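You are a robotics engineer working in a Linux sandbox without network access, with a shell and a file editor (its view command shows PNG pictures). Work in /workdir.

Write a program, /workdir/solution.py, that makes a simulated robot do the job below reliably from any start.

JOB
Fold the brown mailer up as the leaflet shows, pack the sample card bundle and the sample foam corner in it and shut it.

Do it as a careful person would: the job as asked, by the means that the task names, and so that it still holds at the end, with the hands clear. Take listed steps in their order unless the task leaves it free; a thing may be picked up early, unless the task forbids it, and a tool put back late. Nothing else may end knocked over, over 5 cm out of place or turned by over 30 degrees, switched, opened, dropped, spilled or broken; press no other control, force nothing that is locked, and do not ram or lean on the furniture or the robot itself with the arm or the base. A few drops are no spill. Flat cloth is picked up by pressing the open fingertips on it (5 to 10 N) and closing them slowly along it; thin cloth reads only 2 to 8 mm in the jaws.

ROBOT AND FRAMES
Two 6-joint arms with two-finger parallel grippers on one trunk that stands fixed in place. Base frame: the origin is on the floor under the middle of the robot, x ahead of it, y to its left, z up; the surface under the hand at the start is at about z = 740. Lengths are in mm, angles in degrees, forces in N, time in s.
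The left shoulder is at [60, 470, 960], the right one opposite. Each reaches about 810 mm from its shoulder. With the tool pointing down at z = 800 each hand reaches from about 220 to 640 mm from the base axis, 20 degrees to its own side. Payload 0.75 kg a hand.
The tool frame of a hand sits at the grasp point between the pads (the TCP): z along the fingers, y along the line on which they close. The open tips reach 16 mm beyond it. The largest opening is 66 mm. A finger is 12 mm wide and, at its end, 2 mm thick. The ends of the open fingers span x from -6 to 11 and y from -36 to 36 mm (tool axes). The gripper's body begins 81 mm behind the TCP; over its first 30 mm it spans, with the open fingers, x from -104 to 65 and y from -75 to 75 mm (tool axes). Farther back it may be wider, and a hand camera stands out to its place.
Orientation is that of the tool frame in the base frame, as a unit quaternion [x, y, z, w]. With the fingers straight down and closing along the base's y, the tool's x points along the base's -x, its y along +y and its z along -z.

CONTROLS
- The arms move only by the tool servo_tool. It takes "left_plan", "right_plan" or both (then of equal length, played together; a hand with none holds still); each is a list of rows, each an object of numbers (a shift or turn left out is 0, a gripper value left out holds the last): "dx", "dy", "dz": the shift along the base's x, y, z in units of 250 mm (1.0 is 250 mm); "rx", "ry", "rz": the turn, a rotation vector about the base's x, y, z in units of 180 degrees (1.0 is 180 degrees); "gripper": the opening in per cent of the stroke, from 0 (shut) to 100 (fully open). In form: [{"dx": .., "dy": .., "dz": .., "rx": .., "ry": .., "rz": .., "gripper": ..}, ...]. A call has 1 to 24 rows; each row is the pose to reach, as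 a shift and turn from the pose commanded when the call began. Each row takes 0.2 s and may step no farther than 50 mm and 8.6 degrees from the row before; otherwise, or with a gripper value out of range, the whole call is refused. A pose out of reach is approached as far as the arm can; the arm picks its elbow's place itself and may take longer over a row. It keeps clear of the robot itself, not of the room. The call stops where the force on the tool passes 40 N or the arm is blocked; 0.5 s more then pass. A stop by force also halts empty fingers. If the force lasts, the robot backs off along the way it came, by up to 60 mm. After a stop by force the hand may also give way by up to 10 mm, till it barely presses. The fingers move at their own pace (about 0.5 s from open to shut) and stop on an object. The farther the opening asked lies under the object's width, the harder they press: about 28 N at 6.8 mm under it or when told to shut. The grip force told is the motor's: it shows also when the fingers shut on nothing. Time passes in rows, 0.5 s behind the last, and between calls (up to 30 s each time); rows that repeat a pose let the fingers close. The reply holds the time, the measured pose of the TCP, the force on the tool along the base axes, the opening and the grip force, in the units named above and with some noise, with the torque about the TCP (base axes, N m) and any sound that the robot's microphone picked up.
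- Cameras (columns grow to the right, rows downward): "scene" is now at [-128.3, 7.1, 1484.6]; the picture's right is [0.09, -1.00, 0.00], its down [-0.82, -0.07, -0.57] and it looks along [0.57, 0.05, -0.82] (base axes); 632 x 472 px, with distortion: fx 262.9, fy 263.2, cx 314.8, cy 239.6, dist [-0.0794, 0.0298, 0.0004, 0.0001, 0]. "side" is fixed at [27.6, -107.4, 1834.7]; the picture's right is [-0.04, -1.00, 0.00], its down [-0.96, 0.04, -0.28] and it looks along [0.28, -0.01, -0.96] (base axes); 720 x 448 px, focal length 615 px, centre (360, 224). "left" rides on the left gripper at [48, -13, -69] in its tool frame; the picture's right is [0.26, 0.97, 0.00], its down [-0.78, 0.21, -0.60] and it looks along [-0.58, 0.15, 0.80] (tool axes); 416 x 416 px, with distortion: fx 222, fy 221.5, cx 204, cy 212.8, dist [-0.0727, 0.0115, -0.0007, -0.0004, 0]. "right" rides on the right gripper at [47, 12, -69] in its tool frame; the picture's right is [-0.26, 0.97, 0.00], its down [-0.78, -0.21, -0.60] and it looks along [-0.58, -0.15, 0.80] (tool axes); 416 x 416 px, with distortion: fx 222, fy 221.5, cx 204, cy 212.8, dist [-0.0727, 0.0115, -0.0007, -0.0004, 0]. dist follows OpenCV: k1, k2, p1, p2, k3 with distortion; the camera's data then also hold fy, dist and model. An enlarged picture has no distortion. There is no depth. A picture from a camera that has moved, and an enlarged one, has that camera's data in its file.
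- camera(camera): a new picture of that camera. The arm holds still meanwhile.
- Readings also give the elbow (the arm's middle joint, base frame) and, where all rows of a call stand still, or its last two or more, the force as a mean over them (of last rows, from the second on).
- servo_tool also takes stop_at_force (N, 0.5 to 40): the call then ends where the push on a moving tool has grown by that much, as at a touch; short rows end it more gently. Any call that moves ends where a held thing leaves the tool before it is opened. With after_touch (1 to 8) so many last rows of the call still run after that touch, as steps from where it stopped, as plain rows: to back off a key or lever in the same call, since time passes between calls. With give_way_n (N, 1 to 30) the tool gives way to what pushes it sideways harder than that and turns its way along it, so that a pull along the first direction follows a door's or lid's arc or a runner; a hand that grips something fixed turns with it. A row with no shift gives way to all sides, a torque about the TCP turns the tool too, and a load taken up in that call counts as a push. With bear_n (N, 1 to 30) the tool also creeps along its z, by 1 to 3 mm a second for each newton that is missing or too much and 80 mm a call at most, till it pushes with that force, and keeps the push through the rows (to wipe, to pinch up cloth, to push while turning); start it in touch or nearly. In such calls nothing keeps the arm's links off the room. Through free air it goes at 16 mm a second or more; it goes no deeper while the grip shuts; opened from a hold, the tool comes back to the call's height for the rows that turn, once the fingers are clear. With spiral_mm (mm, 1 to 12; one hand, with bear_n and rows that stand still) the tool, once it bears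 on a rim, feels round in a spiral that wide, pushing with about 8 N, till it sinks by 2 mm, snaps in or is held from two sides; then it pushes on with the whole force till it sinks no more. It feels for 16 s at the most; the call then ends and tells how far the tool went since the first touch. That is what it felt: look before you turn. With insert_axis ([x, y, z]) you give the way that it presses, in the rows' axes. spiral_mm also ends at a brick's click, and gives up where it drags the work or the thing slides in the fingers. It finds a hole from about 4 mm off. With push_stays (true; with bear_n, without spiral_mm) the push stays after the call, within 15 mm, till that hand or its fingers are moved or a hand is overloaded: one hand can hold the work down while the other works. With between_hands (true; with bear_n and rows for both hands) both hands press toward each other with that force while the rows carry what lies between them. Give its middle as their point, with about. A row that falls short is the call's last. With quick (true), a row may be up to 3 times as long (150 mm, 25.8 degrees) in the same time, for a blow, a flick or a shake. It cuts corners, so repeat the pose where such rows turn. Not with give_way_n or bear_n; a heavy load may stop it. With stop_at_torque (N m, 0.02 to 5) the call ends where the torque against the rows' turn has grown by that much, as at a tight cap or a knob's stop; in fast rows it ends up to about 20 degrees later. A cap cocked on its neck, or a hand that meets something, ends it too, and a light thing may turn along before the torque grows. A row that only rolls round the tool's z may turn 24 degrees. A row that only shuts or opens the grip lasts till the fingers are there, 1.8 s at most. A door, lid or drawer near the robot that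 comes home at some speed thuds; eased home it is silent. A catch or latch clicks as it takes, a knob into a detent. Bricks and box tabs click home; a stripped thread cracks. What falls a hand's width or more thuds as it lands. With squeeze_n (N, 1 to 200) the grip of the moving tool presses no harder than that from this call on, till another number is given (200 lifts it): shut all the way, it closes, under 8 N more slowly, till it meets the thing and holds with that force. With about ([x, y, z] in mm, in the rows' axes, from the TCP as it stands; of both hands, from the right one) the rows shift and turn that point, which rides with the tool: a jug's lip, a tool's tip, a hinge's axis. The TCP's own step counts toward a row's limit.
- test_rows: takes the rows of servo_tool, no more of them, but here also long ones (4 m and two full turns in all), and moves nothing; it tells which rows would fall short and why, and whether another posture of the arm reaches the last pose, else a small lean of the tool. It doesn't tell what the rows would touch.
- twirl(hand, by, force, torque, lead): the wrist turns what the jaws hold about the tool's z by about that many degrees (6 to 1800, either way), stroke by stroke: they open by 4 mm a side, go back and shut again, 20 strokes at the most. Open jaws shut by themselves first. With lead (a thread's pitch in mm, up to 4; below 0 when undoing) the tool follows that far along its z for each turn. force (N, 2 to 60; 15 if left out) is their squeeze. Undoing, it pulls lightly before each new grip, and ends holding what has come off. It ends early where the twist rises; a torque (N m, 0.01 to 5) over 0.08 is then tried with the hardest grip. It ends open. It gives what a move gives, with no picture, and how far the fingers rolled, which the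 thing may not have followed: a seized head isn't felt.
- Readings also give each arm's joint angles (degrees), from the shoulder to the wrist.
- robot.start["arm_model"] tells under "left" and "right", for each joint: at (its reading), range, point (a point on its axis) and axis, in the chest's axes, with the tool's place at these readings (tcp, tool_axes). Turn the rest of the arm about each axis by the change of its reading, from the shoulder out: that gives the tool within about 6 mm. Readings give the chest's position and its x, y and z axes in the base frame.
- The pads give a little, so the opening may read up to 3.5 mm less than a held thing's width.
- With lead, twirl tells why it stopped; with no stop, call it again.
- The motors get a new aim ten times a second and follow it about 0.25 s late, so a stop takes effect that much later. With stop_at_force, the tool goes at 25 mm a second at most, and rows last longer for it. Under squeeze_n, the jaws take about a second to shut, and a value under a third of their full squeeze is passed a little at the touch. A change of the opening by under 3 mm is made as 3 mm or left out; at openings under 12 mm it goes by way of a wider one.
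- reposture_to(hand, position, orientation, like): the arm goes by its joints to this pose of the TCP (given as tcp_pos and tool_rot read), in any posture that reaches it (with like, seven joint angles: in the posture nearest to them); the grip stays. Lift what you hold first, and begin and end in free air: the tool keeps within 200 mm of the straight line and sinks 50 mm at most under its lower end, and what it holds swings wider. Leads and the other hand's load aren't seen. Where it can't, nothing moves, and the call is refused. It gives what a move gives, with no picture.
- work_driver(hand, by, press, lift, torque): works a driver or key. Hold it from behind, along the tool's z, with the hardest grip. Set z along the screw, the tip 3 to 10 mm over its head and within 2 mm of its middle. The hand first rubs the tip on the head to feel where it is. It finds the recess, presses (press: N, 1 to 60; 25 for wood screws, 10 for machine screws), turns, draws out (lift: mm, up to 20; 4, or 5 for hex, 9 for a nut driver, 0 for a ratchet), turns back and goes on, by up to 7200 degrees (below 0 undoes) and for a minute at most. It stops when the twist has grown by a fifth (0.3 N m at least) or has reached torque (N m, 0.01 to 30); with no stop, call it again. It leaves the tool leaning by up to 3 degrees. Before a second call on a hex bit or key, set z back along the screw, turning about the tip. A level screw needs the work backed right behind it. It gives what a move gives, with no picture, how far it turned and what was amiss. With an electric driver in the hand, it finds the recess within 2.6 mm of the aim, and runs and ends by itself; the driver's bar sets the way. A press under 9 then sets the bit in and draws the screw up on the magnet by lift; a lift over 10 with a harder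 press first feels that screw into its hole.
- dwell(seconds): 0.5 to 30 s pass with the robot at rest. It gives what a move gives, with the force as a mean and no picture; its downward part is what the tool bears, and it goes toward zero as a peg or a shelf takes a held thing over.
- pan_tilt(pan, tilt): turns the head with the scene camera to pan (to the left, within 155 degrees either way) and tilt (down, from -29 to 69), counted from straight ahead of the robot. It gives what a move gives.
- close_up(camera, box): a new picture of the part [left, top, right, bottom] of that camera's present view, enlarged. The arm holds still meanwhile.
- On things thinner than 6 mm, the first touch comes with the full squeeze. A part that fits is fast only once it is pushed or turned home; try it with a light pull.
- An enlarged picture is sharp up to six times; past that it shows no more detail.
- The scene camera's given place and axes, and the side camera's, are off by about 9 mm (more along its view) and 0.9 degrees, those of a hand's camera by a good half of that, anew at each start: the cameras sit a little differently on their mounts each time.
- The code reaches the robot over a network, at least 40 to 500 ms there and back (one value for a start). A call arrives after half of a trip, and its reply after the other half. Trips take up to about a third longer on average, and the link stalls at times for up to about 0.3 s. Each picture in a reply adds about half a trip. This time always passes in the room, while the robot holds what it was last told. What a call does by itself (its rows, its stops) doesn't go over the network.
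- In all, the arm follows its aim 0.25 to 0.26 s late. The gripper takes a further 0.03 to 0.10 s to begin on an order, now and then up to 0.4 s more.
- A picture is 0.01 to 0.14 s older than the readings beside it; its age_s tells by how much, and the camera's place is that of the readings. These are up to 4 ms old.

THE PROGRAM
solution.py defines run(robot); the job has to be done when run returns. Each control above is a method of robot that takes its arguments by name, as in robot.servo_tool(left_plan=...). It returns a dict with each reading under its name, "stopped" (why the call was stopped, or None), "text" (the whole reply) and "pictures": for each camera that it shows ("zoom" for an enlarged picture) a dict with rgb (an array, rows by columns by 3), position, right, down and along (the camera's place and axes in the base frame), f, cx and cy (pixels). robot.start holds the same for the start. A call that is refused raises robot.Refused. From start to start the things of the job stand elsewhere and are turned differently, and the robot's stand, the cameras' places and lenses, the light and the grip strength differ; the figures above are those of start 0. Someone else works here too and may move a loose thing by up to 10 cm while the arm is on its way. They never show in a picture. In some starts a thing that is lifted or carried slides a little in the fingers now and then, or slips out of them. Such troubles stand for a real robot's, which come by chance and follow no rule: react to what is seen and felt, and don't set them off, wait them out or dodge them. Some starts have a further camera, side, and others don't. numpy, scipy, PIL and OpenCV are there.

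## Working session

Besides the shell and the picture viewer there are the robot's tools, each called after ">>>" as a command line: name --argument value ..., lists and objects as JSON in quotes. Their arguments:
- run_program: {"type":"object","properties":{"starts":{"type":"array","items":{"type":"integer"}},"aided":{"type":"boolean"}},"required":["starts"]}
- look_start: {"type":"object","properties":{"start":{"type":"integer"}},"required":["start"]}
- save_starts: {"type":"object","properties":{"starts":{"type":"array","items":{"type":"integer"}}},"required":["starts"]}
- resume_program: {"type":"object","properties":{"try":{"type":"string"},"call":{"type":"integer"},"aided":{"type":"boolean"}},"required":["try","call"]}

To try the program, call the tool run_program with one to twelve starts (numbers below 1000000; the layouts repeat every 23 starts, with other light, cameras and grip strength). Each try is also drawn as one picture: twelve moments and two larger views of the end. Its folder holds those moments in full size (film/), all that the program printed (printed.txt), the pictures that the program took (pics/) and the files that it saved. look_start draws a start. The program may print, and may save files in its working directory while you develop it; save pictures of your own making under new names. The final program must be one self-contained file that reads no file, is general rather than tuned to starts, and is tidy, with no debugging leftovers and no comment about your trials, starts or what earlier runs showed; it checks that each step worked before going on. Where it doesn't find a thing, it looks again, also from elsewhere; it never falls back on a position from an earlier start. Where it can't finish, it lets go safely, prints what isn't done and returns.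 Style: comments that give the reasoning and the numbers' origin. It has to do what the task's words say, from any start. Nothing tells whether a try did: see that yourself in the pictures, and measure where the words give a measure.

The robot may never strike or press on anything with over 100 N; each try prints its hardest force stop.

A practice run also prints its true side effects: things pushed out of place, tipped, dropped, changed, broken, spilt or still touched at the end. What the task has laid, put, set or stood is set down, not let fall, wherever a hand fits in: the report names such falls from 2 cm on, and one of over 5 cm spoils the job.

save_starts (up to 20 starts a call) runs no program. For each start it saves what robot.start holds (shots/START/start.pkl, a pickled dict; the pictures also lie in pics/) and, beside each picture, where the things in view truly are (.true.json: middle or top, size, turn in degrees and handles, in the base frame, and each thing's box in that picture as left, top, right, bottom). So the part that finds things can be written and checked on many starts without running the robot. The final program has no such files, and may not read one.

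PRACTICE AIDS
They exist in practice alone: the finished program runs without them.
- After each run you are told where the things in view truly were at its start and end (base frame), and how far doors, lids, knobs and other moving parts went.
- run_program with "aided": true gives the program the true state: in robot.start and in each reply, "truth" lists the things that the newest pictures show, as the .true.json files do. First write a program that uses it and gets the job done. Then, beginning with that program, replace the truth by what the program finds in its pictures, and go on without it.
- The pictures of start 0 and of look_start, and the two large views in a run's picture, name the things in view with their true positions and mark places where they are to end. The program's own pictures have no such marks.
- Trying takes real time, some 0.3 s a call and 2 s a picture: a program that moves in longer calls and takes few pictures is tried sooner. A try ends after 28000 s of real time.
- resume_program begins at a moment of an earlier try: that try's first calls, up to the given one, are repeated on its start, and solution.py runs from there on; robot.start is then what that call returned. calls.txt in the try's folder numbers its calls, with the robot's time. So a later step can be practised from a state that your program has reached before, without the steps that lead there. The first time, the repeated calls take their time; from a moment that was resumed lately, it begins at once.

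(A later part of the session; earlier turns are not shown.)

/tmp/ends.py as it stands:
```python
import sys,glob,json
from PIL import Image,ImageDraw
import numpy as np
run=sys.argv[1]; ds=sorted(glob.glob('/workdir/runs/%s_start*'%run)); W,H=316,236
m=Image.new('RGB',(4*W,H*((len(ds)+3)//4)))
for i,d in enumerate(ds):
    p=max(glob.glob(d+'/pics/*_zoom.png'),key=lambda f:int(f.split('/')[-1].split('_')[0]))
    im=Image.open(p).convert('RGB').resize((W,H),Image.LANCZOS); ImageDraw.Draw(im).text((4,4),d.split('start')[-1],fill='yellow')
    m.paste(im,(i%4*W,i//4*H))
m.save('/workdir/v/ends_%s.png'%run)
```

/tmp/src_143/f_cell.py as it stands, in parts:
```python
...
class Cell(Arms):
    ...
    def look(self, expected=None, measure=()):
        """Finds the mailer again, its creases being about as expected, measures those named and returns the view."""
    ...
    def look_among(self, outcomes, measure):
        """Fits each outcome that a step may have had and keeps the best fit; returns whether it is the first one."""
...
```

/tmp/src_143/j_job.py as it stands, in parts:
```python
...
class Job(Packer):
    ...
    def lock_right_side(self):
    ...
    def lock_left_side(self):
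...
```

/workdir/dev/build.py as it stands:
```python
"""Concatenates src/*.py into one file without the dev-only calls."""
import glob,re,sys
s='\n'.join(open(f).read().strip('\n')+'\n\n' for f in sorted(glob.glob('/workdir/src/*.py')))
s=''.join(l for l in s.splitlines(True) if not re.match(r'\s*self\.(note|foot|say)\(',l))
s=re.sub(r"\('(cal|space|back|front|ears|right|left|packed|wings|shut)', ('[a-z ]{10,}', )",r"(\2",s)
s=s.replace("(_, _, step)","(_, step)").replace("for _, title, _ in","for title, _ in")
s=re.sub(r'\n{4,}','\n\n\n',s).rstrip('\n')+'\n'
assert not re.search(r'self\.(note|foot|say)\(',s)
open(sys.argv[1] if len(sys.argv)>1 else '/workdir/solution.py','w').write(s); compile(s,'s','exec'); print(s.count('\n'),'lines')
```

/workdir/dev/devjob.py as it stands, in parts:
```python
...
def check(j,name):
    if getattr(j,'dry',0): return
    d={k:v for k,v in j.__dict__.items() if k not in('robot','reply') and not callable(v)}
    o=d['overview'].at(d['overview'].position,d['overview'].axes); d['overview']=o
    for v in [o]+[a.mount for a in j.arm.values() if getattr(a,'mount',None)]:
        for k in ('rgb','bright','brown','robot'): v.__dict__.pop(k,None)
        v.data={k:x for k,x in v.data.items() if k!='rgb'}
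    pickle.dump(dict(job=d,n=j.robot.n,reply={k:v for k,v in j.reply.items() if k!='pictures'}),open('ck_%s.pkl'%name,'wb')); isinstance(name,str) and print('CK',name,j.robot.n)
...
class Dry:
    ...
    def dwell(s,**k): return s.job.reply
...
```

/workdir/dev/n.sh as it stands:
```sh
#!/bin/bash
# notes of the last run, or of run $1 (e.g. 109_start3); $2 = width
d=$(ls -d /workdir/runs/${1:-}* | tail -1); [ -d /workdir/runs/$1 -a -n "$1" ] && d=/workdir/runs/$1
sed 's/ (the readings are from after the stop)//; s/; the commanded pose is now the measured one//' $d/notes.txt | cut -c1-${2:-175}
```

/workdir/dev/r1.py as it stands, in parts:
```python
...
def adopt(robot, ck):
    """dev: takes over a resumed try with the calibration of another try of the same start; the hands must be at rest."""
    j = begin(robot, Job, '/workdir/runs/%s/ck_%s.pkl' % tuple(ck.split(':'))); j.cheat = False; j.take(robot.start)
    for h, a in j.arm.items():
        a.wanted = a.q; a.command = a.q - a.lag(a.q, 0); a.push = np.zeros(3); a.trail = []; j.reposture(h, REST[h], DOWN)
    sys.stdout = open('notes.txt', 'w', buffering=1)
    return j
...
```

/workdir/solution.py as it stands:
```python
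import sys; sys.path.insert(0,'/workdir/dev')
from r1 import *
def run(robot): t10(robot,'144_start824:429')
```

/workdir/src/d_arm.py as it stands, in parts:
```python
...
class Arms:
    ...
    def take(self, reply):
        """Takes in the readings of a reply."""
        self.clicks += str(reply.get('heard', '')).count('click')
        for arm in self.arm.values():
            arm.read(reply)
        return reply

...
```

>>> resume_program --try "143_start824" --call 412 --aided true

```text
start 824: the program ran to its end; ended at 913 s after 65 calls; force stops 0; side effects: none; picture: runs/150_start824/film.png
truly, at the start (base frame, mm): brown mailer middle [312.0, -130.0, 741.0], turned -77.0 degrees; sample card bundle middle [450.0, 192.0, 748.0], turned -41.0 degrees; brown mailer inside top [316.0, -129.0, 743.0], turned -77.0 degrees; sample foam corner middle [393.0, -464.0, 748.0], turned -72.0 degrees; brown mailer left outer wall middle [284.0, -8.0, 741.0], turned to -0.0 degrees (shut 90.0, open 0.0); brown mailer left wall top middle [276.0, 26.0, 741.0], turned to 0.0 degrees (shut 90.0, open 0.0); brown mailer left inner wall middle [269.0, 59.0, 741.0], turned to 0.0 degrees (shut 90.0, open 0.0); brown mailer left back ear middle [371.0, 1.0, 741.0], turned to 0.0 degrees (shut 90.0, open 0.0); brown mailer left front ear middle [202.0, -37.0, 741.0], turned to -0.0 degrees (shut 90.0, open 0.0); brown mailer back wall middle [398.0, -111.0, 741.0], turned to -0.0 degrees (shut 90.0, open 0.0); brown mailer front wall middle [226.0, -150.0, 741.0], turned to 0.0 degrees (shut 90.0, open 0.0); brown mailer left lid wing middle [459.0, 11.0, 741.0], turned to 0.0 degrees (shut 90.0, open 0.0); brown mailer lid middle [482.0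, -92.0, 741.0], turned to -0.0 degrees (shut 90.0, open 0.0); brown mailer right outer wall middle [339.0, -252.0, 741.0], turned to -0.0 degrees (shut 90.0, open 0.0); brown mailer right back ear middle [422.0, -223.0, 741.0], turned to 0.0 degrees (shut 90.0, open 0.0); brown mailer right front ear middle [253.0, -262.0, 741.0], turned to -0.0 degrees (shut 90.0, open 0.0)
truly, at the end (base frame, mm): brown mailer middle [382.0, 5.0, 742.0], turned -89.0 degrees; sample card bundle middle [367.0, 406.0, 748.0], turned -29.0 degrees; brown mailer inside top [386.0, 5.0, 743.0], turned -89.0 degrees; sample foam corner middle [393.0, -464.0, 748.0], turned -72.0 degrees; brown mailer left inner wall middle [378.0, 197.0, 754.0], turned to 22.9 degrees (shut 90.0, open 0.0); brown mailer left wall top middle [379.0, 165.0, 742.0], turned to 0.1 degrees (shut 90.0, open 0.0); brown mailer left lid wing middle [439.0, 111.0, 860.0], turned to 15.2 degrees (shut 90.0, open 0.0); brown mailer right lid wing middle [450.0, -99.0, 859.0], turned to -1.4 degrees (shut 90.0, open 0.0); brown mailer left outer wall middle [379.0, 130.0, 742.0], turned to -0.1 degrees (shut 90.0, open 0.0); brown mailer right wall top middle [384.0, -85.0, 804.0], turned to 95.0 degrees (shut 90.0, open 0.0); brown mailer left front ear middle [347.0, 94.0, 773.0], turned to 91.5 degrees (shut 90.0, open 0.0); brown mailer right front ear middle [351.0, -85.0, 773.0], turned to 89.5 degrees (shut 90.0, open 0.0); brown mailer right outer wall middle [384.0, -88.0, 773.0], turned to 89.6 degrees (shut 90.0, open 0.0); brown mailer left back ear middle [413.0, 100.0, 773.0], turned to 79.5 degrees (shut 90.0, open 0.0); brown mailer right inner wall middle [384.0, -82.0, 773.0], turned to 85.4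 degrees (shut 90.0, open 0.0); brown mailer right back ear middle [417.0, -84.0, 773.0], turned to 89.5 degrees (shut 90.0, open 0.0)
truly, parts that move: brown mailer left outer wall turns from 90 (shut) to 0 (open) degrees: -0 at the start, -0.1 to 0.1 on the way, -0.1 at the end; brown mailer left wall top turns from 90 (shut) to 0 (open) degrees: 0 at the start, 0 to 0.2 on the way, 0.1 at the end; brown mailer left inner wall turns from 90 (shut) to 0 (open) degrees: 0 at the start, 0 to 23 on the way, 22.9 at the end; brown mailer left back ear turns from 90 (shut) to 0 (open) degrees: 0 at the start, 0 to 89.8 on the way, 79.5 at the end; brown mailer left front ear turns from 90 (shut) to 0 (open) degrees: -0 at the start, -0 to 91.5 on the way, 91.5 at the end; brown mailer back wall turns from 90 (shut) to 0 (open) degrees: -0 at the start, -0 to 92.4 on the way, 87.1 at the end; brown mailer front wall turns from 90 (shut) to 0 (open) degrees: 0 at the start, 0 to 88 on the way, 88 at the end; brown mailer left lid wing turns from 90 (shut) to 0 (open) degrees: 0 at the start, 0 to 15.2 on the way, 15.2 at the end
LOCKED
```

```bash
cd /workdir; dev/n.sh 150_start824 200; sed -n 1,140p src/g_hands.py
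```

```text
#432 look 382 4 -89 (-1 -5 -1 t0) rw=-5/nan ~ rt=90/33 ri=90/72 ro=90/50 rbe=90/70
#433 look 382 4 -89 (-1 -5 -1 t0) rw=-3/nan ~ rt=0/33 ri=17/72 rbe=81/70
#434 look 382 4 -89 (-1 -5 -1 t0) rw=-4/nan ~ rbe=81/70
#435 look 382 5 -89 (-1 -4 -1 t0) rw=-3/nan ~ rt=2/33 rbe=81/70
    misfits 42.65 46.47 0.05 2.94
#436 look 382 4 -89 (-1 -5 -1 t0) ro=49/50 back=52/nan ~ rbe=81/70
CK roof 436
#437 look 382 5 -89 (-1 -4 -1 t0) back=51/nan ~ rbe=81/70
  gripped l[-90,46,38] w2 F[0,0,3] | flap=0 lbe=90 lw=15 rbe=70 rfe=89 [383,8,-88,0] 
  clamped l[-91,22,17] w2 F[1,0,25] | back=92 flap=0 lbe=89 lw=11 lid=-14 rbe=88 rfe=89 [382,8,-87,0] 
  roll 74 l[-91,21,17] w2 F[1,1,23] r[83,11,63] w41 F[3,-2,1] | back=92 lbe=89 lw=11 rbe=89 ro=84 rt=30 [382,8,-87,0] 
  roll 61 l[-91,22,17] w2 F[0,0,23] r[79,13,52] w38 F[2,-1,3] | back=92 lbe=88 lw=11 rbe=89 ri=89 ro=88 rt=33 [382,8,-87,0] 
  roll 89 l[-91,22,17] w2 F[1,1,23] r[90,12,45] w9 F[-1,3,4] | back=91 lbe=89 lw=11 rbe=90 ri=123 ro=90 rt=54 [381,8,-87,0] 
  over l[97,-38,82] w0 F[-2,-1,1] r[91,10,43] w8 F[-1,3,6] | back=91 flap=0 rbe=90 ri=120 ro=90 rt=60 [382,8,-88,0]  c[-402, -7, 8] yaw60 t0 f[469, 2, 8] yaw17 t0
  eased l[97,-38,73] w0.0 F[2,1,25] r[91,9,40] w9.5 F[-2,1,3] g3 | 90.3 76.8 103.4 foot u86.8 z0.8 b83 f83 [383,8,-89,0]
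HEARD 465 click, click
  opened l[97,-38,72] w0.0 F[-1,-1,25] r[89,12,49] w20.5 F[-1,0,0] g0 | 90.4 80.6 99.7 foot u86.8 z0.4 b83 f87 [383,8,-89,0]
#474 look 382 3 -89 (-1 -5 -0 t0) rw=0/-1 ~ rt=90/80
#477 look 363 41 -99 (-20 +33 -10 t0) rw=84/-1 ~ rt=39/80 ro=49/90 ri=71/99
#480 look 364 16 -96 (-19 +8 -7 t0) rw=88/-1 ~ rt=39/80 ro=50/90 ri=71/99
#486 look 365 45 -99 (-18 +37 -10 t0) rw=84/-1 ~ rt=2/80 ro=50/90 ri=64/99
    misfits 0.0 179.3 91.75 188.48
#494 look 381 0 -89 (-1 -5 -0 t0)  
# ---------------------------------------------------------------- simple moves
def finger(R, toward, opening):
    """The end of the finger that lies toward a direction, in the tool frame."""
    return TIP + [0, np.sign(R[:, 1] @ toward) * opening / 2, 0]


class Hands(Cell):
    """Moves that the steps of the job are made of; places are in the mailer's frame."""

    def way(self, point, R, opening=None, tip=TIP, push=(0, 0, 0)):
        """The Way that puts a point of the tool, by default the middle between the finger ends, at a place."""
        R = self.mailer.axes @ R
        return Way(self.mailer.world(point) - R @ tip, R, opening, self.mailer.axes @ push)

    def where(self, hand, tip=TIP):
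        p, R = self.arm[hand].pose()
        return self.mailer.local(p + R @ tip)

    def comfort(self, hand, ways, mailers=None):
        """The worst margin along some poses, up to 30; below zero they are awkward, and at -inf out of reach.

        It is in mm to the room and the mailer, and in degrees to a straight wrist, a straight or doubled-up elbow and
        the limits of the two rolling joints.
        """
        arm, worst = self.arm[hand], 30
        edges = [edge_points(m, self.overview.position)[0][::3] for m in mailers or [self.mailer]]
        q = arm.posture(ways[0].p, ways[0].R)
        for way, near in zip(ways, itertools.cycle(edges)):
            q = None if q is None else arm.solve(way.p, way.R, q)
            if q is None:
                return -np.inf
            angles = np.degrees(q)
            worst = min(worst, self.room.clearance(way) - 8, off_hand(way, near) - 14,
                        abs(angles[4]) - 8, angles[2] - 35, 152 - angles[2], 170 - np.abs(angles[[3, 5]]).max())
        return worst

    def go(self, hand, *ways, **options):
        return self.move({hand: ways}, **options)

    def touch(self, hand, *ways, step=6, turn=4, **options):
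        """A move in contact, at 30 mm a second: the robot's stops take a quarter of a second to act."""
        return self.move({hand: ways}, step=step, turn=turn, free=False, **options)

    def swing(self, **goals):
        """Takes hands through free air by their joints, never lower than the lower end of the way."""
        ways = {}
        for hand, goal in goals.items():
            arm = self.arm[hand]
            arm.trim = np.zeros(3)
            q = arm.posture(goal.p, goal.R)
            if q is None:
                raise Blocked(f'the {hand} arm does not reach {np.round(goal.p + TABLE)}')
            count = 1 + int(np.abs(q - arm.wanted).max() / np.radians(4.5))
            poses = [arm.pose(between_q) for between_q in np.linspace(arm.wanted, q, count + 1)]
            floor = min(poses[0][0][2], goal.p[2])
            ways[hand] = [Way([*p[:2], max(p[2], floor)], R, goal.opening) for p, R in poses[1:]]
        self.move(ways, step=48, turn=8.4)
        for hand, goal in goals.items():
            del self.arm[hand].trail[:-1]
            if not self.arm[hand].synced:
                self.reposture(hand, goal.p, goal.R)

    def shift(self, hand, by, opening=None, **options):
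        """Ends any push and moves straight from where the hand is."""
        arm = self.arm[hand]
        p, R = arm.pose()
        arm.wanted, arm.trim = arm.q, np.zeros(3)
        return self.go(hand, Way(p + self.mailer.axes @ by, R, opening), **options)

    def rest(self, *hands):
        """An upturned wrist has to pass through its singular place, which only the robot's own joint move can do."""
        upright = {hand: Way(REST[hand], DOWN) for hand in hands if self.arm[hand].q[4] > 0}
        if upright:
            self.swing(**upright)
        for hand in hands:
            if np.linalg.norm(self.arm[hand].pose()[0] - REST[hand]) > 8:
                self.reposture(hand, REST[hand], DOWN)

    def settle(self, hand, way, within=0.8):
        """Goes to a pose in free air and trims the aim until the fingertips stand over it."""
        arm = self.arm[hand]
        for attempt in range(4):
            self.go(hand, way, free=attempt == 0)
            p, R = arm.pose()
            miss = (way.p + way.R @ TIP - p - R @ TIP) * [1, 1, 0]
            if np.abs(miss).max() < within:
                break
            arm.trim = arm.trim + miss

    def follow(self, hand, *ways, step=9, give=20):
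        """A slow move against a light load: what the soft arm lags behind is added to its aim, up to give mm."""
        arm = self.arm[hand]
        for way in ways:
            for _ in range(3):
                self.touch(hand, way, step=step, turn=6)
                p, R = arm.pose()
                miss = way.p + way.R @ TIP - p - R @ TIP
                arm.trim = arm.trim + 0.7 * miss
                arm.trim *= give / max(give, np.linalg.norm(arm.trim))
                if np.linalg.norm(miss) < 3.5:
                    break

    def press(self, hand, way):
        """Comes down on a surface, lets the lagging arm catch up, and bears on it."""
        return self.touch(hand, *[Way(way.p, way.R, way.opening)] * 2, way, step=4)

    def hold(self, hand, point, R, force=20):
        """Pins the mailer to the table with the shut fingertips; 20 N hold it against the creases' few newtons."""
        point = np.array([*point, 2 * BOARD][:3])
        self.swing(**{hand: self.way(point - 50 * R[:, 2] + 75 * UP, R, 0)})
        self.go(hand, self.way(point + 12 * UP, R))
        self.press(hand, self.way(point, R, push=-force * UP))
        self.confirm()

    def confirm(self):
        """Someone may have moved the mailer while the hand was on its way; once it is pinned, it stays."""
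        before = self.mailer
        view = self.close_up(before.world([[x, y, 0] for x in (-260, 260) for y in (-130, 300)]))
        found = search_mailer(view, before, range(-24, 25, 4), 120)
        self.say('confirm', found.off(before)) if found.off(before) > 9 else 0
        if found.off(before) > 18:                   # two of the search's steps of 4 degrees
            self.mailer = found
            raise Moved('the mailer keeps being moved')

    def let_go(self, hand):
        """Lifts a hand that bears on the mailer, and draws it back along its fingers."""
        self.shift(hand, 12 * UP, step=6, free=False)
        back = -self.mailer.axes.T @ self.arm[hand].pose()[1][:, 2]
        self.shift(hand, 50 * back + 65 * UP)
```

```bash
cd /workdir; cat >> dev/r1.py <<'EOF'
def t11(robot, ck, skips=(2, 3)):
    """dev: rolls from the roof state several times by leaving out the seating."""
    out = sys.stdout; j = adopt(robot, ck)
    left = dict(zip(('right', 'left'), skips)); seat = j.seat_side
    def seat_side(hand):
        print('SEAT', hand, left[hand], round(j.arm[hand].width, 1), file=out)
        if left[hand] > 0:
            left[hand] -= 1; j.take(robot.dwell(seconds=2)); return
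        seat(hand)
    j.seat_side = seat_side
    try:
        back = min(j.mailer.folds['back'] + 8, 90); outer, top, inner = 'right outer', 'right top', 'right inner'
        upright = dict.fromkeys((outer, top, inner, 'front', 'back', 'right front ear', 'right back ear'), 90)
        sprung = [{outer: 50, top: 39, inner: 71, 'back': back}, {outer: 50, top: 2, inner: 64, 'back': back}]
        j.look_among([upright, {}] + sprung, ['right wing']); j.look({}, [outer, 'back']); check(j, 'roof')
        j.lock_right_side(); print('LOCKED R', file=out)
        j.lock_left_side(); print('LOCKED L', file=out)
    except Failed as e: print('FAILED', e, file=out)
    finally: sys.stdout = out; end(j)
EOF
printf "import sys; sys.path.insert(0,'/workdir/dev')\nfrom r1 import *\ndef run(robot): t11(robot,'144_start824:429')\n" > solution.py
```

```text
(no output)
```

>>> resume_program --try "143_start824" --call 412 --aided true

```text
start 824: the program ran to its end; ended at 1343 s after 288 calls; force stops 1, the hardest at 40 N; side effects: none; picture: runs/151_start824/film.png
truly, at the start (base frame, mm): brown mailer middle [312.0, -130.0, 741.0], turned -77.0 degrees; sample card bundle middle [450.0, 192.0, 748.0], turned -41.0 degrees; brown mailer inside top [316.0, -129.0, 743.0], turned -77.0 degrees; sample foam corner middle [393.0, -464.0, 748.0], turned -72.0 degrees; brown mailer left outer wall middle [284.0, -8.0, 741.0], turned to -0.0 degrees (shut 90.0, open 0.0); brown mailer left wall top middle [276.0, 26.0, 741.0], turned to 0.0 degrees (shut 90.0, open 0.0); brown mailer left inner wall middle [269.0, 59.0, 741.0], turned to 0.0 degrees (shut 90.0, open 0.0); brown mailer left back ear middle [371.0, 1.0, 741.0], turned to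 0.0 degrees (shut 90.0, open 0.0); brown mailer left front ear middle [202.0, -37.0, 741.0], turned to -0.0 degrees (shut 90.0, open 0.0); brown mailer back wall middle [398.0, -111.0, 741.0], turned to -0.0 degrees (shut 90.0, open 0.0); brown mailer front wall middle [226.0, -150.0, 741.0], turned to 0.0 degrees (shut 90.0, open 0.0); brown mailer left lid wing middle [459.0, 11.0, 741.0], turned to 0.0 degrees (shut 90.0, open 0.0); brown mailer lid middle [482.0, -92.0, 741.0], turned to -0.0 degrees (shut 90.0, open 0.0); brown mailer right outer wall middle [339.0, -252.0, 741.0], turned to -0.0 degrees (shut 90.0, open 0.0); brown mailer right back ear middle [422.0, -223.0, 741.0], turned to 0.0 degrees (shut 90.0, open 0.0); brown mailer right front ear middle [253.0, -262.0, 741.0], turned to -0.0 degrees (shut 90.0, open 0.0)
truly, at the end (base frame, mm): brown mailer middle [385.0, 16.0, 742.0], turned -85.0 degrees; sample card bundle middle [367.0, 406.0, 748.0], turned -29.0 degrees; brown mailer inside top [389.0, 16.0, 743.0], turned -85.0 degrees; sample foam corner middle [393.0, -464.0, 748.0], turned -72.0 degrees; brown mailer left lid wing middle [435.0, 126.0, 860.0], turned to -2.5 degrees (shut 90.0, open 0.0); brown mailer left wall top middle [376.0, 106.0, 804.0], turned to 95.0 degrees (shut 90.0, open 0.0); brown mailer left outer wall middle [376.0, 109.0, 773.0], turned to 89.6 degrees (shut 90.0, open 0.0); brown mailer left front ear middle [345.0, 103.0, 772.0], turned to 89.5 degrees (shut 90.0, open 0.0); brown mailer right lid wing middle [454.0, -83.0, 860.0], turned to -1.3 degrees (shut 90.0, open 0.0); brown mailer left inner wall middle [377.0, 103.0, 773.0], turned to 85.4 degrees (shut 90.0, open 0.0); brown mailer left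 back ear middle [408.0, 109.0, 772.0], turned to 89.5 degrees (shut 90.0, open 0.0); brown mailer right wall top middle [393.0, -74.0, 804.0], turned to 93.0 degrees (shut 90.0, open 0.0); brown mailer right front ear middle [362.0, -77.0, 772.0], turned to 89.5 degrees (shut 90.0, open 0.0); brown mailer right outer wall middle [393.0, -77.0, 773.0], turned to 89.6 degrees (shut 90.0, open 0.0); mailer leaflet middle [669.0, -423.0, 873.0], turned -94.0 degrees; brown mailer right inner wall middle [393.0, -70.0, 773.0], turned to 86.3 degrees (shut 90.0, open 0.0)
truly, parts that move: brown mailer left outer wall turns from 90 (shut) to 0 (open) degrees: -0 at the start, -0.1 to 90.5 on the way, 89.6 at the end; brown mailer left wall top turns from 90 (shut) to 0 (open) degrees: 0 at the start, 0 to 95 on the way, 95 at the end; brown mailer left inner wall turns from 90 (shut) to 0 (open) degrees: 0 at the start, 0 to 132.3 on the way, 85.4 at the end; brown mailer left back ear turns from 90 (shut) to 0 (open) degrees: 0 at the start, 0 to 90.1 on the way, 89.5 at the end; brown mailer left front ear turns from 90 (shut) to 0 (open) degrees: -0 at the start, -0 to 91.5 on the way, 89.5 at the end; brown mailer back wall turns from 90 (shut) to 0 (open) degrees: -0 at the start, -0 to 92.4 on the way, 89.3 at the end; brown mailer front wall turns from 90 (shut) to 0 (open) degrees: 0 at the start, 0 to 89.4 on the way, 89.4 at the end; brown mailer left lid wing turns from 90 (shut) to 0 (open) degrees: 0 at the start, -14.4 to 19.6 on the way, -2.5 at the end
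SEAT right 2 8.1
SEAT right 1 8.1
SEAT right 0 8.1
LOCKED R
SEAT left 3 10.8
SEAT left 2 8.1
SEAT left 1 8.1
SEAT left 0 8.1
LOCKED L
```

```bash
cd /workdir; dev/n.sh 151_start824 170 | grep -v "look\|gripped\|misfit"
```

```text
CK roof 436
  clamped l[-92,21,17] w2 F[-1,-1,25] | back=92 flap=0 lbe=89 lw=10 lid=-15 rbe=88 rfe=89 [381,8,-87,0] 
  roll 74 l[-92,22,17] w2 F[0,0,24] r[82,12,63] w41 F[4,-3,0] | back=92 lbe=88 lw=10 rbe=89 ro=84 rt=30 [381,8,-87,0] 
  roll 61 l[-92,22,17] w2 F[-1,0,23] r[78,13,51] w38 F[1,-1,3] | back=92 lbe=88 lw=11 rbe=89 ri=89 ro=87 rt=34 [381,8,-87,0] 
  roll 89 l[-92,22,16] w2 F[0,0,23] r[90,11,45] w9 F[-2,4,4] | back=91 lbe=89 lw=11 rbe=90 ri=123 ro=90 rt=54 [380,9,-87,0] 
  clamped l[-92,21,17] w2 F[1,-1,24] | back=92 flap=0 lbe=89 lw=11 lid=-12 rbe=88 rfe=89 [381,5,-87,0] 
  roll 74 l[-91,21,17] w2 F[1,0,22] r[84,11,62] w41 F[3,-3,2] | back=92 lbe=89 lw=11 rbe=89 ro=83 rt=30 [381,5,-87,0] 
  roll 61 l[-91,22,17] w2 F[1,0,24] r[80,14,51] w36 F[2,-1,3] | back=92 lbe=89 lw=12 rbe=89 ri=92 ro=87 rt=34 [381,5,-87,0] 
  roll 89 l[-92,21,17] w2 F[1,1,22] r[90,11,44] w9 F[-1,3,4] | back=91 lbe=89 lw=12 rbe=90 ri=123 ro=90 rt=54 [380,5,-88,0] 
  clamped l[-91,21,19] w2 F[0,0,22] | back=92 flap=0 lbe=89 lw=11 lid=-12 rbe=88 rfe=89 [381,2,-87,0] 
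  roll 74 l[-91,21,18] w2 F[1,1,24] r[83,12,63] w42 F[4,-2,1] | back=92 lbe=89 lw=11 rbe=89 rfe=89 ro=83 rt=30 [381,2,-87,0] 
  roll 61 l[-92,22,19] w2 F[0,0,24] r[80,14,50] w36 F[3,-1,2] | back=92 lbe=89 lw=12 rbe=89 rfe=89 ri=92 ro=86 rt=33 [381,2,-87,0] 
  roll 89 l[-92,21,17] w2 F[1,1,23] r[89,11,45] w9 F[-2,3,3] | back=91 lbe=89 lw=12 rbe=90 ri=123 ro=90 rt=54 [380,3,-87,0] 
STOP 510 stopped in row 2 (left hand): the force on the tool passed its limit at 40 N
  over l[96,-39,82] w0 F[-2,-2,1] r[90,10,44] w8 F[-1,2,9] | back=91 flap=0 rbe=90 ri=120 ro=90 rt=60 [381,2,-88,0]  c[-408, -4, 8] yaw60 t0 f[462, 3, 8] yaw17 t0
  eased l[96,-38,73] w0.0 F[2,1,25] r[91,8,39] w9.5 F[-4,2,2] g3 | 90.3 78.9 101.4 foot u86.9 z0.6 b83 f83 [382,2,-89,0]
HEARD 522 click, click
  opened l[96,-38,72] w0.0 F[1,1,28] r[90,10,45] w20.5 F[0,1,-1] g0 | 90.4 81.2 99.2 foot u86.9 z0.3 b84 f87 [382,2,-89,0]
    drag (-125, -15, 5) (75, -24, 65)
  wing turned l[-105,69,120] w2 F[-2,-5,2] r[45,4,5] w0 F[-4,2,28] | lw=-14 [395,10,-87,0] 
  under l[-158,2,18] w40 F[-2,-3,2] r[45,4,5] w0 F[-4,2,28] | li=30 [395,10,-87,0] 
  raised l[-132,4,41] w47 F[-1,-1,-3] r[46,4,4] w0 F[-3,2,29] | li=25 lo=27 [395,10,-87,0] 
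  raised l[-113,4,55] w60 F[-2,0,-2] r[46,4,4] w0 F[-3,1,29] | li=25 lo=41 [395,10,-87,0] 
  raised l[-87,3,73] w66 F[-1,-1,-3] r[46,4,5] w0 F[-3,2,29] | lbe=88 li=25 lo=74 [395,10,-87,0] 
  left it l[-163,0,81] w66 F[1,2,-1] r[46,4,5] w0 F[-3,1,30] | li=25 lo=34 [395,10,-87,0] 
  roll 74 l[-80,15,68] w41 F[-3,0,2] r[46,3,4] w0 F[-3,0,29] | lbe=90 li=60 lo=90 lt=25 [395,10,-87,0] 
  roll 61 l[-78,13,52] w37 F[-1,0,2] r[46,3,4] w0 F[-3,1,30] | lbe=90 li=96 lo=90 lt=27 [395,10,-87,0] 
  roll 89 l[-89,13,46] w13 F[4,5,5] r[46,3,4] w0 F[-2,1,29] | lbe=90 li=132 lo=90 lt=32 [395,10,-87,0] 
  roll 74 l[-82,12,63] w41 F[-3,-1,0] r[46,3,4] w0 F[-3,1,30] | lbe=89 lfe=89 lo=84 lt=26 [392,11,-87,0] 
  roll 61 l[-81,12,48] w36 F[-3,-1,2] r[46,3,4] w0 F[-4,3,31] | lbe=89 lfe=89 li=98 lo=86 lt=32 [392,11,-87,0] 
  roll 89 l[-90,12,44] w10 F[3,4,3] r[46,3,4] w0 F[-2,1,31] | lbe=90 li=126 lo=90 lt=47 [392,11,-87,0] 
  roll 74 l[-82,12,63] w41 F[-2,-1,1] r[46,3,5] w0 F[-2,0,29] | lbe=89 lfe=89 lo=86 lt=32 [389,12,-86,0] 
  roll 61 l[-80,13,49] w35 F[-3,-2,2] r[46,3,5] w0 F[-2,1,30] | lbe=89 lfe=89 li=91 lo=88 [389,12,-86,0] 
  roll 89 l[-90,13,43] w9 F[4,6,2] r[45,2,5] w0 F[-3,1,30] | lbe=90 li=123 lo=90 lt=54 [389,12,-86,0] 
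  roll 74 l[-81,13,64] w41 F[-3,0,-1] r[45,3,5] w0 F[-4,2,29] | lbe=89 lfe=89 lo=86 lt=34 [387,13,-86,0] 
  roll 61 l[-81,13,48] w36 F[-2,-1,1] r[45,3,5] w0 F[-3,3,29] | lbe=89 lfe=89 li=91 lo=86 [387,13,-86,0] 
  roll 89 l[-90,13,44] w9 F[3,5,3] r[45,3,4] w0 F[-3,1,30] | lbe=90 li=123 lo=90 lt=54 [387,13,-86,0] 
  over l[-92,11,43] w8 F[1,2,6] r[-97,-37,83] w0 F[3,0,1] | lbe=90 lfe=90 li=120 lo=90 lt=60 [386,13,-85,0]  c[-398, 9, 8] yaw57 t0 f[471, -26, 8] yaw14 t0
HEARD 688 click, click
  eased l[-92,9,39] w9.5 F[3,3,3] r[-98,-37,70] w0.0 F[-1,-1,28] g3 | 90.3 82.3 98.0 foot u86.8 z0.2 b89 f89 [386,13,-85,0]
  opened l[-88,13,50] w20.5 F[1,1,-2] r[-98,-37,70] w0.0 F[0,0,28] g0 | 90.3 82.3 98.0 foot u86.8 z0.2 b89 f89 [386,13,-85,0]
```

```bash
cd /workdir; python3 dev/build.py; python3 dev/lint.py solution.py | grep -v '^unused'; awk 'length>120' solution.py; wc -l solution.py; cp solution.py /tmp/solution_152.py; rm -rf /tmp/src_152; cp -r src /tmp/src_152; diff /tmp/solution_143.py solution.py; python3 /tmp/ends.py 143
```

```text
2432 lines
2432 solution.py
577,582c577,584
<         try:
<             self.take(self.robot.reposture_to(hand=hand, position=(p + TABLE).tolist(),
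<                                               orientation=Rotation.from_matrix(R).as_quat().tolist(),
<                                               like=np.insert(np.degrees(command), 2, 0).tolist()))
<         except self.robot.Refused as reason:
<             raise Blocked(f'the {hand} arm finds no way to {np.round(p + TABLE)}') from reason
---
>         for _ in range(6):                           # the robot's search for a way may fail once and succeed next time
>             with contextlib.suppress(self.robot.Refused):
>                 self.take(self.robot.reposture_to(hand=hand, position=(p + TABLE).tolist(),
>                                                   orientation=Rotation.from_matrix(R).as_quat().tolist(),
>                                                   like=np.insert(np.degrees(command), 2, 0).tolist()))
>                 break
>         else:
>             raise Blocked(f'the {hand} arm finds no way to {np.round(p + TABLE)}')
1615,1616c1617,1619
<             start = max(u + 14, 200), min(z - 18, 76), 1
<             over = (160, 85, 3), (107, 92, 7), (90, 88, 15), (74, 81, 24)
---
>             start = max(u + 14, 200), min(z - 18, 76), 1, OPEN
>             over = [(*place, OPEN) for place in ((160, 85, 3), (107, 92, 7), (90, 88, 15), (74, 81, 24), (62, 75, 25))]
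>             over.append((61, 74, 25, 52))
1618,1619c1621,1625
<             # A wall that has sprung back lies like a roof; the outer finger has to pass under its ridge.
<             start, over = (105, 82, 24), ((88, 77, 25), (74, 76, 25))
---
>             # A wall that has sprung back lies like a roof, 56 mm wide. With the jaws narrower than that, the outer
>             # finger gets under its ridge before the inner one passes its free edge, so it cannot jam between the pads.
>             u, _, z = np.abs(self.mailer.on(f'{hand} outer', s * 156.3, 0))      # the ridge
>             start = u - 20, z + 40, 25, 50
>             over = (u - 33, z + 20, 25, 50), (u - 44, z + 18, 25, 50), (70, 72, 25, 46)
1621c1627
<         self.go(hand, at(*start, OPEN))
---
>         self.go(hand, at(*start))
1623,1624c1629
<         self.touch(hand, *[at(*place, OPEN) for place in over], at(62, 75, 25, OPEN), at(61, 74, 25, 52),
<                    at(60, 74, 25, 41), step=5, turn=3)
---
>         self.touch(hand, *[at(*place) for place in over], at(60, 74, 25, 41), step=5, turn=3)
```

View /workdir/v/ends_143.png

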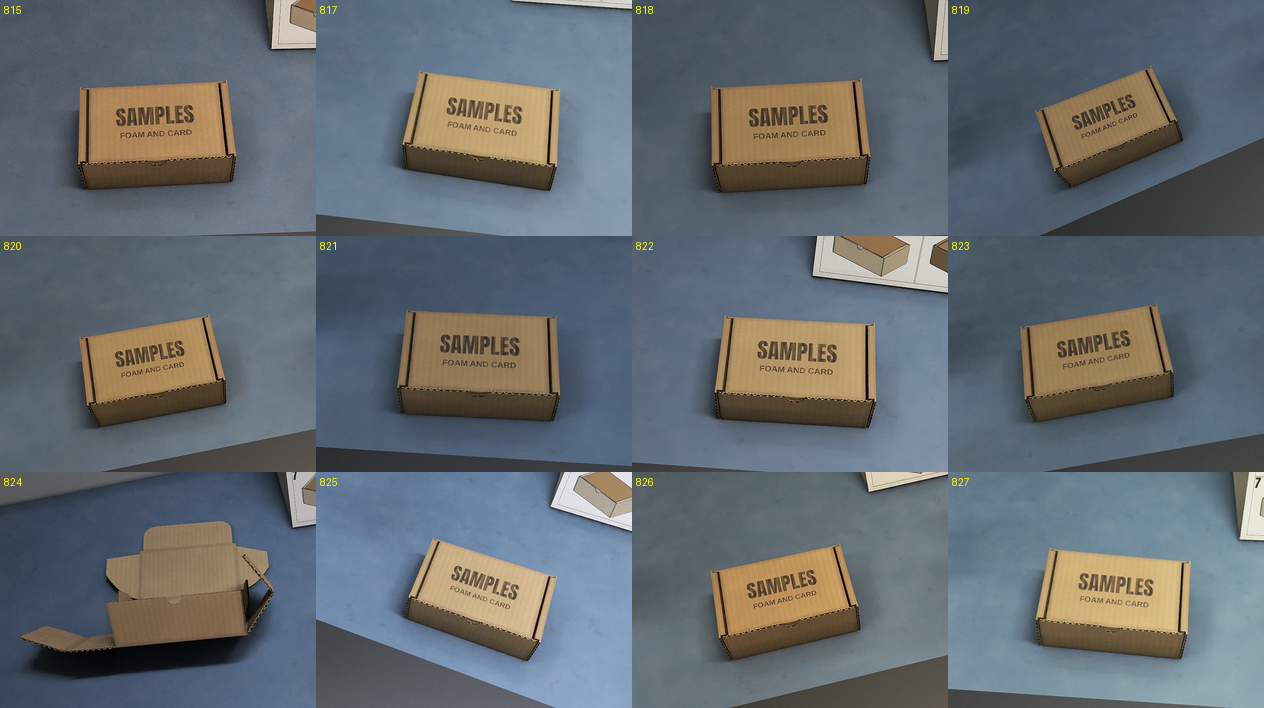

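>>> run_program --starts '[824,828,829,830,831,832,833,834,835,836,837,838]'

```text
start 824: the program ran to its end; ended at 1401 s after 736 calls; force stops 0; side effects: none; picture: runs/152_start824/film.png
truly, at the start (base frame, mm): brown mailer middle [312.0, -130.0, 741.0], turned -77.0 degrees; sample card bundle middle [450.0, 192.0, 748.0], turned -41.0 degrees; brown mailer inside top [316.0, -129.0, 743.0], turned -77.0 degrees; sample foam corner middle [393.0, -464.0, 748.0], turned -72.0 degrees; brown mailer left outer wall middle [284.0, -8.0, 741.0], turned to -0.0 degrees (shut 90.0, open 0.0); brown mailer left wall top middle [276.0, 26.0, 741.0], turned to 0.0 degrees (shut 90.0, open 0.0); brown mailer left inner wall middle [269.0, 59.0, 741.0], turned to 0.0 degrees (shut 90.0, open 0.0); brown mailer left back ear middle [371.0, 1.0, 741.0], turned to 0.0 degrees (shut 90.0, open 0.0); brown mailer left front ear middle [202.0, -37.0, 741.0], turned to -0.0 degrees (shut 90.0, open 0.0); brown mailer back wall middle [398.0, -111.0, 741.0], turned to -0.0 degrees (shut 90.0, open 0.0); brown mailer front wall middle [226.0, -150.0, 741.0], turned to 0.0 degrees (shut 90.0, open 0.0); brown mailer left lid wing middle [459.0, 11.0, 741.0], turned to 0.0 degrees (shut 90.0, open 0.0); brown mailer lid middle [482.0, -92.0, 741.0], turned to -0.0 degrees (shut 90.0, open 0.0); brown mailer right outer wall middle [339.0, -252.0, 741.0], turned to -0.0 degrees (shut 90.0, open 0.0); brown mailer right back ear middle [422.0, -223.0, 741.0], turned to 0.0 degrees (shut 90.0, open 0.0); brown mailer right front ear middle [253.0, -262.0, 741.0], turned to -0.0 degrees (shut 90.0, open 0.0)
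truly, at the end (base frame, mm): brown mailer middle [348.0, 11.0, 741.0], turned -92.0 degrees; sample card bundle middle [351.0, 47.0, 751.0], turned -94.0 degrees; brown mailer inside top [352.0, 10.0, 743.0], turned -92.0 degrees; sample foam corner middle [356.0, -14.0, 751.0], turned 176.0 degrees; brown mailer left wall top middle [352.0, 101.0, 804.0], turned to 93.8 degrees (shut 90.0, open 0.0); brown mailer right wall top middle [344.0, -80.0, 804.0], turned to 94.1 degrees (shut 90.0, open 0.0); brown mailer left front ear middle [320.0, 102.0, 772.0], turned to 89.5 degrees (shut 90.0, open 0.0); brown mailer left outer wall middle [352.0, 104.0, 773.0], turned to 89.6 degrees (shut 90.0, open 0.0); brown mailer left inner wall middle [351.0, 97.0, 773.0], turned to 85.5 degrees (shut 90.0, open 0.0); brown mailer right outer wall middle [344.0, -83.0, 773.0], turned to 89.6 degrees (shut 90.0, open 0.0); brown mailer left back ear middle [382.0, 99.0, 771.0], turned to 89.5 degrees (shut 90.0, open 0.0); brown mailer left lid wing middle [352.0, 87.0, 780.0], turned to 103.2 degrees (shut 90.0, open 0.0); brown mailer right front ear middle [312.0, -78.0, 772.0], turned to 89.5 degrees (shut 90.0, open 0.0); brown mailer right inner wall middle [344.0, -76.0, 773.0], turned to 85.2 degrees (shut 90.0, open 0.0); brown mailer right back ear middle [375.0, -81.0, 771.0], turned to 89.5 degrees (shut 90.0, open 0.0); brown mailer right lid wing middle [346.0, -70.0, 779.0], turned to 93.5 degrees (shut 90.0, open 0.0)
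truly, parts that move: brown mailer left outer wall turns from 90 (shut) to 0 (open) degrees: -0 at the start, -0.1 to 90.5 on the way, 89.6 at the end; brown mailer left wall top turns from 90 (shut) to 0 (open) degrees: 0 at the start, -1 to 95 on the way, 93.8 at the end; brown mailer left inner wall turns from 90 (shut) to 0 (open) degrees: 0 at the start, -0.5 to 132.4 on the way, 85.5 at the end; brown mailer left back ear turns from 90 (shut) to 0 (open) degrees: 0 at the start, -3 to 156.6 on the way, 89.5 at the end; brown mailer left front ear turns from 90 (shut) to 0 (open) degrees: -0 at the start, -73.6 to 167.9 on the way, 89.5 at the end; brown mailer back wall turns from 90 (shut) to 0 (open) degrees: -0 at the start, -0 to 117.9 on the way, 90.6 at the end; brown mailer front wall turns from 90 (shut) to 0 (open) degrees: 0 at the start, 0 to 160.7 on the way, 89.3 at the end; brown mailer left lid wing turns from 90 (shut) to 0 (open) degrees: 0 at the start, -14.1 to 172 on the way, 103.2 at the end
The mailer is folded, packed and shut.

start 828: the program ran to its end; ended at 1279 s after 692 calls; force stops 1, the hardest at 40 N; side effects: none; picture: runs/152_start828/film.png
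truly, at the start (base frame, mm): brown mailer middle [289.0, -76.0, 741.0], turned -112.0 degrees; sample card bundle middle [326.0, 258.0, 748.0], turned 141.0 degrees; brown mailer inside top [293.0, -77.0, 743.0], turned -112.0 degrees; sample foam corner middle [416.0, -374.0, 748.0], turned 79.0 degrees; brown mailer right lid wing middle [412.0, -239.0, 741.0], turned to 0.0 degrees (shut 90.0, open 0.0); brown mailer right back ear middle [326.0, -215.0, 741.0], turned to 0.0 degrees (shut 90.0, open 0.0); brown mailer left wall top middle [348.0, 72.0, 741.0], turned to 0.0 degrees (shut 90.0, open 0.0); brown mailer left outer wall middle [335.0, 40.0, 741.0], turned to -0.0 degrees (shut 90.0, open 0.0); brown mailer left inner wall middle [361.0, 104.0, 741.0], turned to 0.0 degrees (shut 90.0, open 0.0); brown mailer left back ear middle [412.0, -2.0, 741.0], turned to 0.0 degrees (shut 90.0, open 0.0); brown mailer left front ear middle [251.0, 63.0, 741.0], turned to -0.0 degrees (shut 90.0, open 0.0); brown mailer lid middle [451.0, -141.0, 741.0], turned to -0.0 degrees (shut 90.0, open 0.0); brown mailer back wall middle [371.0, -109.0, 741.0], turned to -0.0 degrees (shut 90.0, open 0.0); brown mailer right wall top middle [229.0, -224.0, 741.0], turned to 0.0 degrees (shut 90.0, open 0.0); brown mailer right outer wall middle [242.0, -192.0, 741.0], turned to -0.0 degrees (shut 90.0, open 0.0); brown mailer right inner wall middle [216.0, -256.0, 741.0], turned to 0.0 degrees (shut 90.0, open 0.0)
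truly, at the end (base frame, mm): brown mailer middle [337.0, 14.0, 741.0], turned -90.0 degrees; sample card bundle middle [337.0, 52.0, 751.0], turned -93.0 degrees; brown mailer inside top [341.0, 14.0, 743.0], turned -90.0 degrees; sample foam corner middle [343.0, -11.0, 751.0], turned 174.0 degrees; brown mailer left wall top middle [337.0, 104.0, 804.0], turned to 93.8 degrees (shut 90.0, open 0.0); brown mailer left outer wall middle [337.0, 107.0, 773.0], turned to 89.6 degrees (shut 90.0, open 0.0); brown mailer left front ear middle [305.0, 104.0, 772.0], turned to 89.5 degrees (shut 90.0, open 0.0); brown mailer right wall top middle [336.0, -76.0, 804.0], turned to 93.7 degrees (shut 90.0, open 0.0); brown mailer left inner wall middle [337.0, 100.0, 773.0], turned to 85.5 degrees (shut 90.0, open 0.0); brown mailer left back ear middle [368.0, 104.0, 771.0], turned to 89.5 degrees (shut 90.0, open 0.0); brown mailer left lid wing middle [338.0, 91.0, 780.0], turned to 103.1 degrees (shut 90.0, open 0.0); brown mailer right outer wall middle [336.0, -80.0, 773.0], turned to 89.6 degrees (shut 90.0, open 0.0); mailer leaflet middle [656.0, -430.0, 873.0], turned -90.0 degrees; brown mailer right inner wall middle [336.0, -73.0, 773.0], turned to 85.7 degrees (shut 90.0, open 0.0); brown mailer right back ear middle [367.0, -77.0, 771.0], turned to 89.5 degrees (shut 90.0, open 0.0); brown mailer right lid wing middle [337.0, -67.0, 779.0], turned to 93.8 degrees (shut 90.0, open 0.0)
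truly, parts that move: brown mailer right lid wing turns from 90 (shut) to 0 (open) degrees: 0 at the start, -3.7 to 172 on the way, 93.8 at the end; brown mailer right back ear turns from 90 (shut) to 0 (open) degrees: 0 at the start, -3.2 to 157.8 on the way, 89.5 at the end; brown mailer left wall top turns from 90 (shut) to 0 (open) degrees: 0 at the start, -0.6 to 95 on the way, 93.8 at the end; brown mailer left outer wall turns from 90 (shut) to 0 (open) degrees: -0 at the start, -0.1 to 90.5 on the way, 89.6 at the end; brown mailer left inner wall turns from 90 (shut) to 0 (open) degrees: 0 at the start, 0 to 134.6 on the way, 85.5 at the end; brown mailer left back ear turns from 90 (shut) to 0 (open) degrees: 0 at the start, -3.2 to 155 on the way, 89.5 at the end; brown mailer left front ear turns from 90 (shut) to 0 (open) degrees: -0 at the start, -71.5 to 167.3 on the way, 89.5 at the end; brown mailer lid turns from 90 (shut) to 0 (open) degrees: -0 at the start, -12.3 to 91.3 on the way, 91.3 at the end
The mailer is folded, packed and shut.

start 829: the program ran to its end; ended at 1436 s after 748 calls; force stops 0; side effects: none; picture: runs/152_start829/film.png
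truly, at the start (base frame, mm): brown mailer middle [302.0, 64.0, 741.0], turned -96.0 degrees; sample card bundle middle [355.0, 382.0, 748.0], turned 32.0 degrees; brown mailer inside top [306.0, 63.0, 743.0], turned -96.0 degrees; sample foam corner middle [315.0, -273.0, 748.0], turned 108.0 degrees; brown mailer left inner wall middle [324.0, 257.0, 741.0], turned to 0.0 degrees (shut 90.0, open 0.0); brown mailer left wall top middle [320.0, 222.0, 741.0], turned to 0.0 degrees (shut 90.0, open 0.0); brown mailer left outer wall middle [316.0, 188.0, 741.0], turned to -0.0 degrees (shut 90.0, open 0.0); brown mailer right back ear middle [375.0, -60.0, 741.0], turned to 0.0 degrees (shut 90.0, open 0.0); brown mailer right outer wall middle [288.0, -61.0, 741.0], turned to -0.0 degrees (shut 90.0, open 0.0); brown mailer right wall top middle [284.0, -95.0, 741.0], turned to 0.0 degrees (shut 90.0, open 0.0); brown mailer left back ear middle [401.0, 168.0, 741.0], turned to 0.0 degrees (shut 90.0, open 0.0); brown mailer right inner wall middle [280.0, -129.0, 741.0], turned to 0.0 degrees (shut 90.0, open 0.0); brown mailer left front ear middle [229.0, 188.0, 741.0], turned to -0.0 degrees (shut 90.0, open 0.0); brown mailer right lid wing middle [464.0, -61.0, 741.0], turned to 0.0 degrees (shut 90.0, open 0.0); brown mailer back wall middle [390.0, 54.0, 741.0], turned to -0.0 degrees (shut 90.0, open 0.0); brown mailer right front ear middle [203.0, -41.0, 741.0], turned to -0.0 degrees (shut 90.0, open 0.0)
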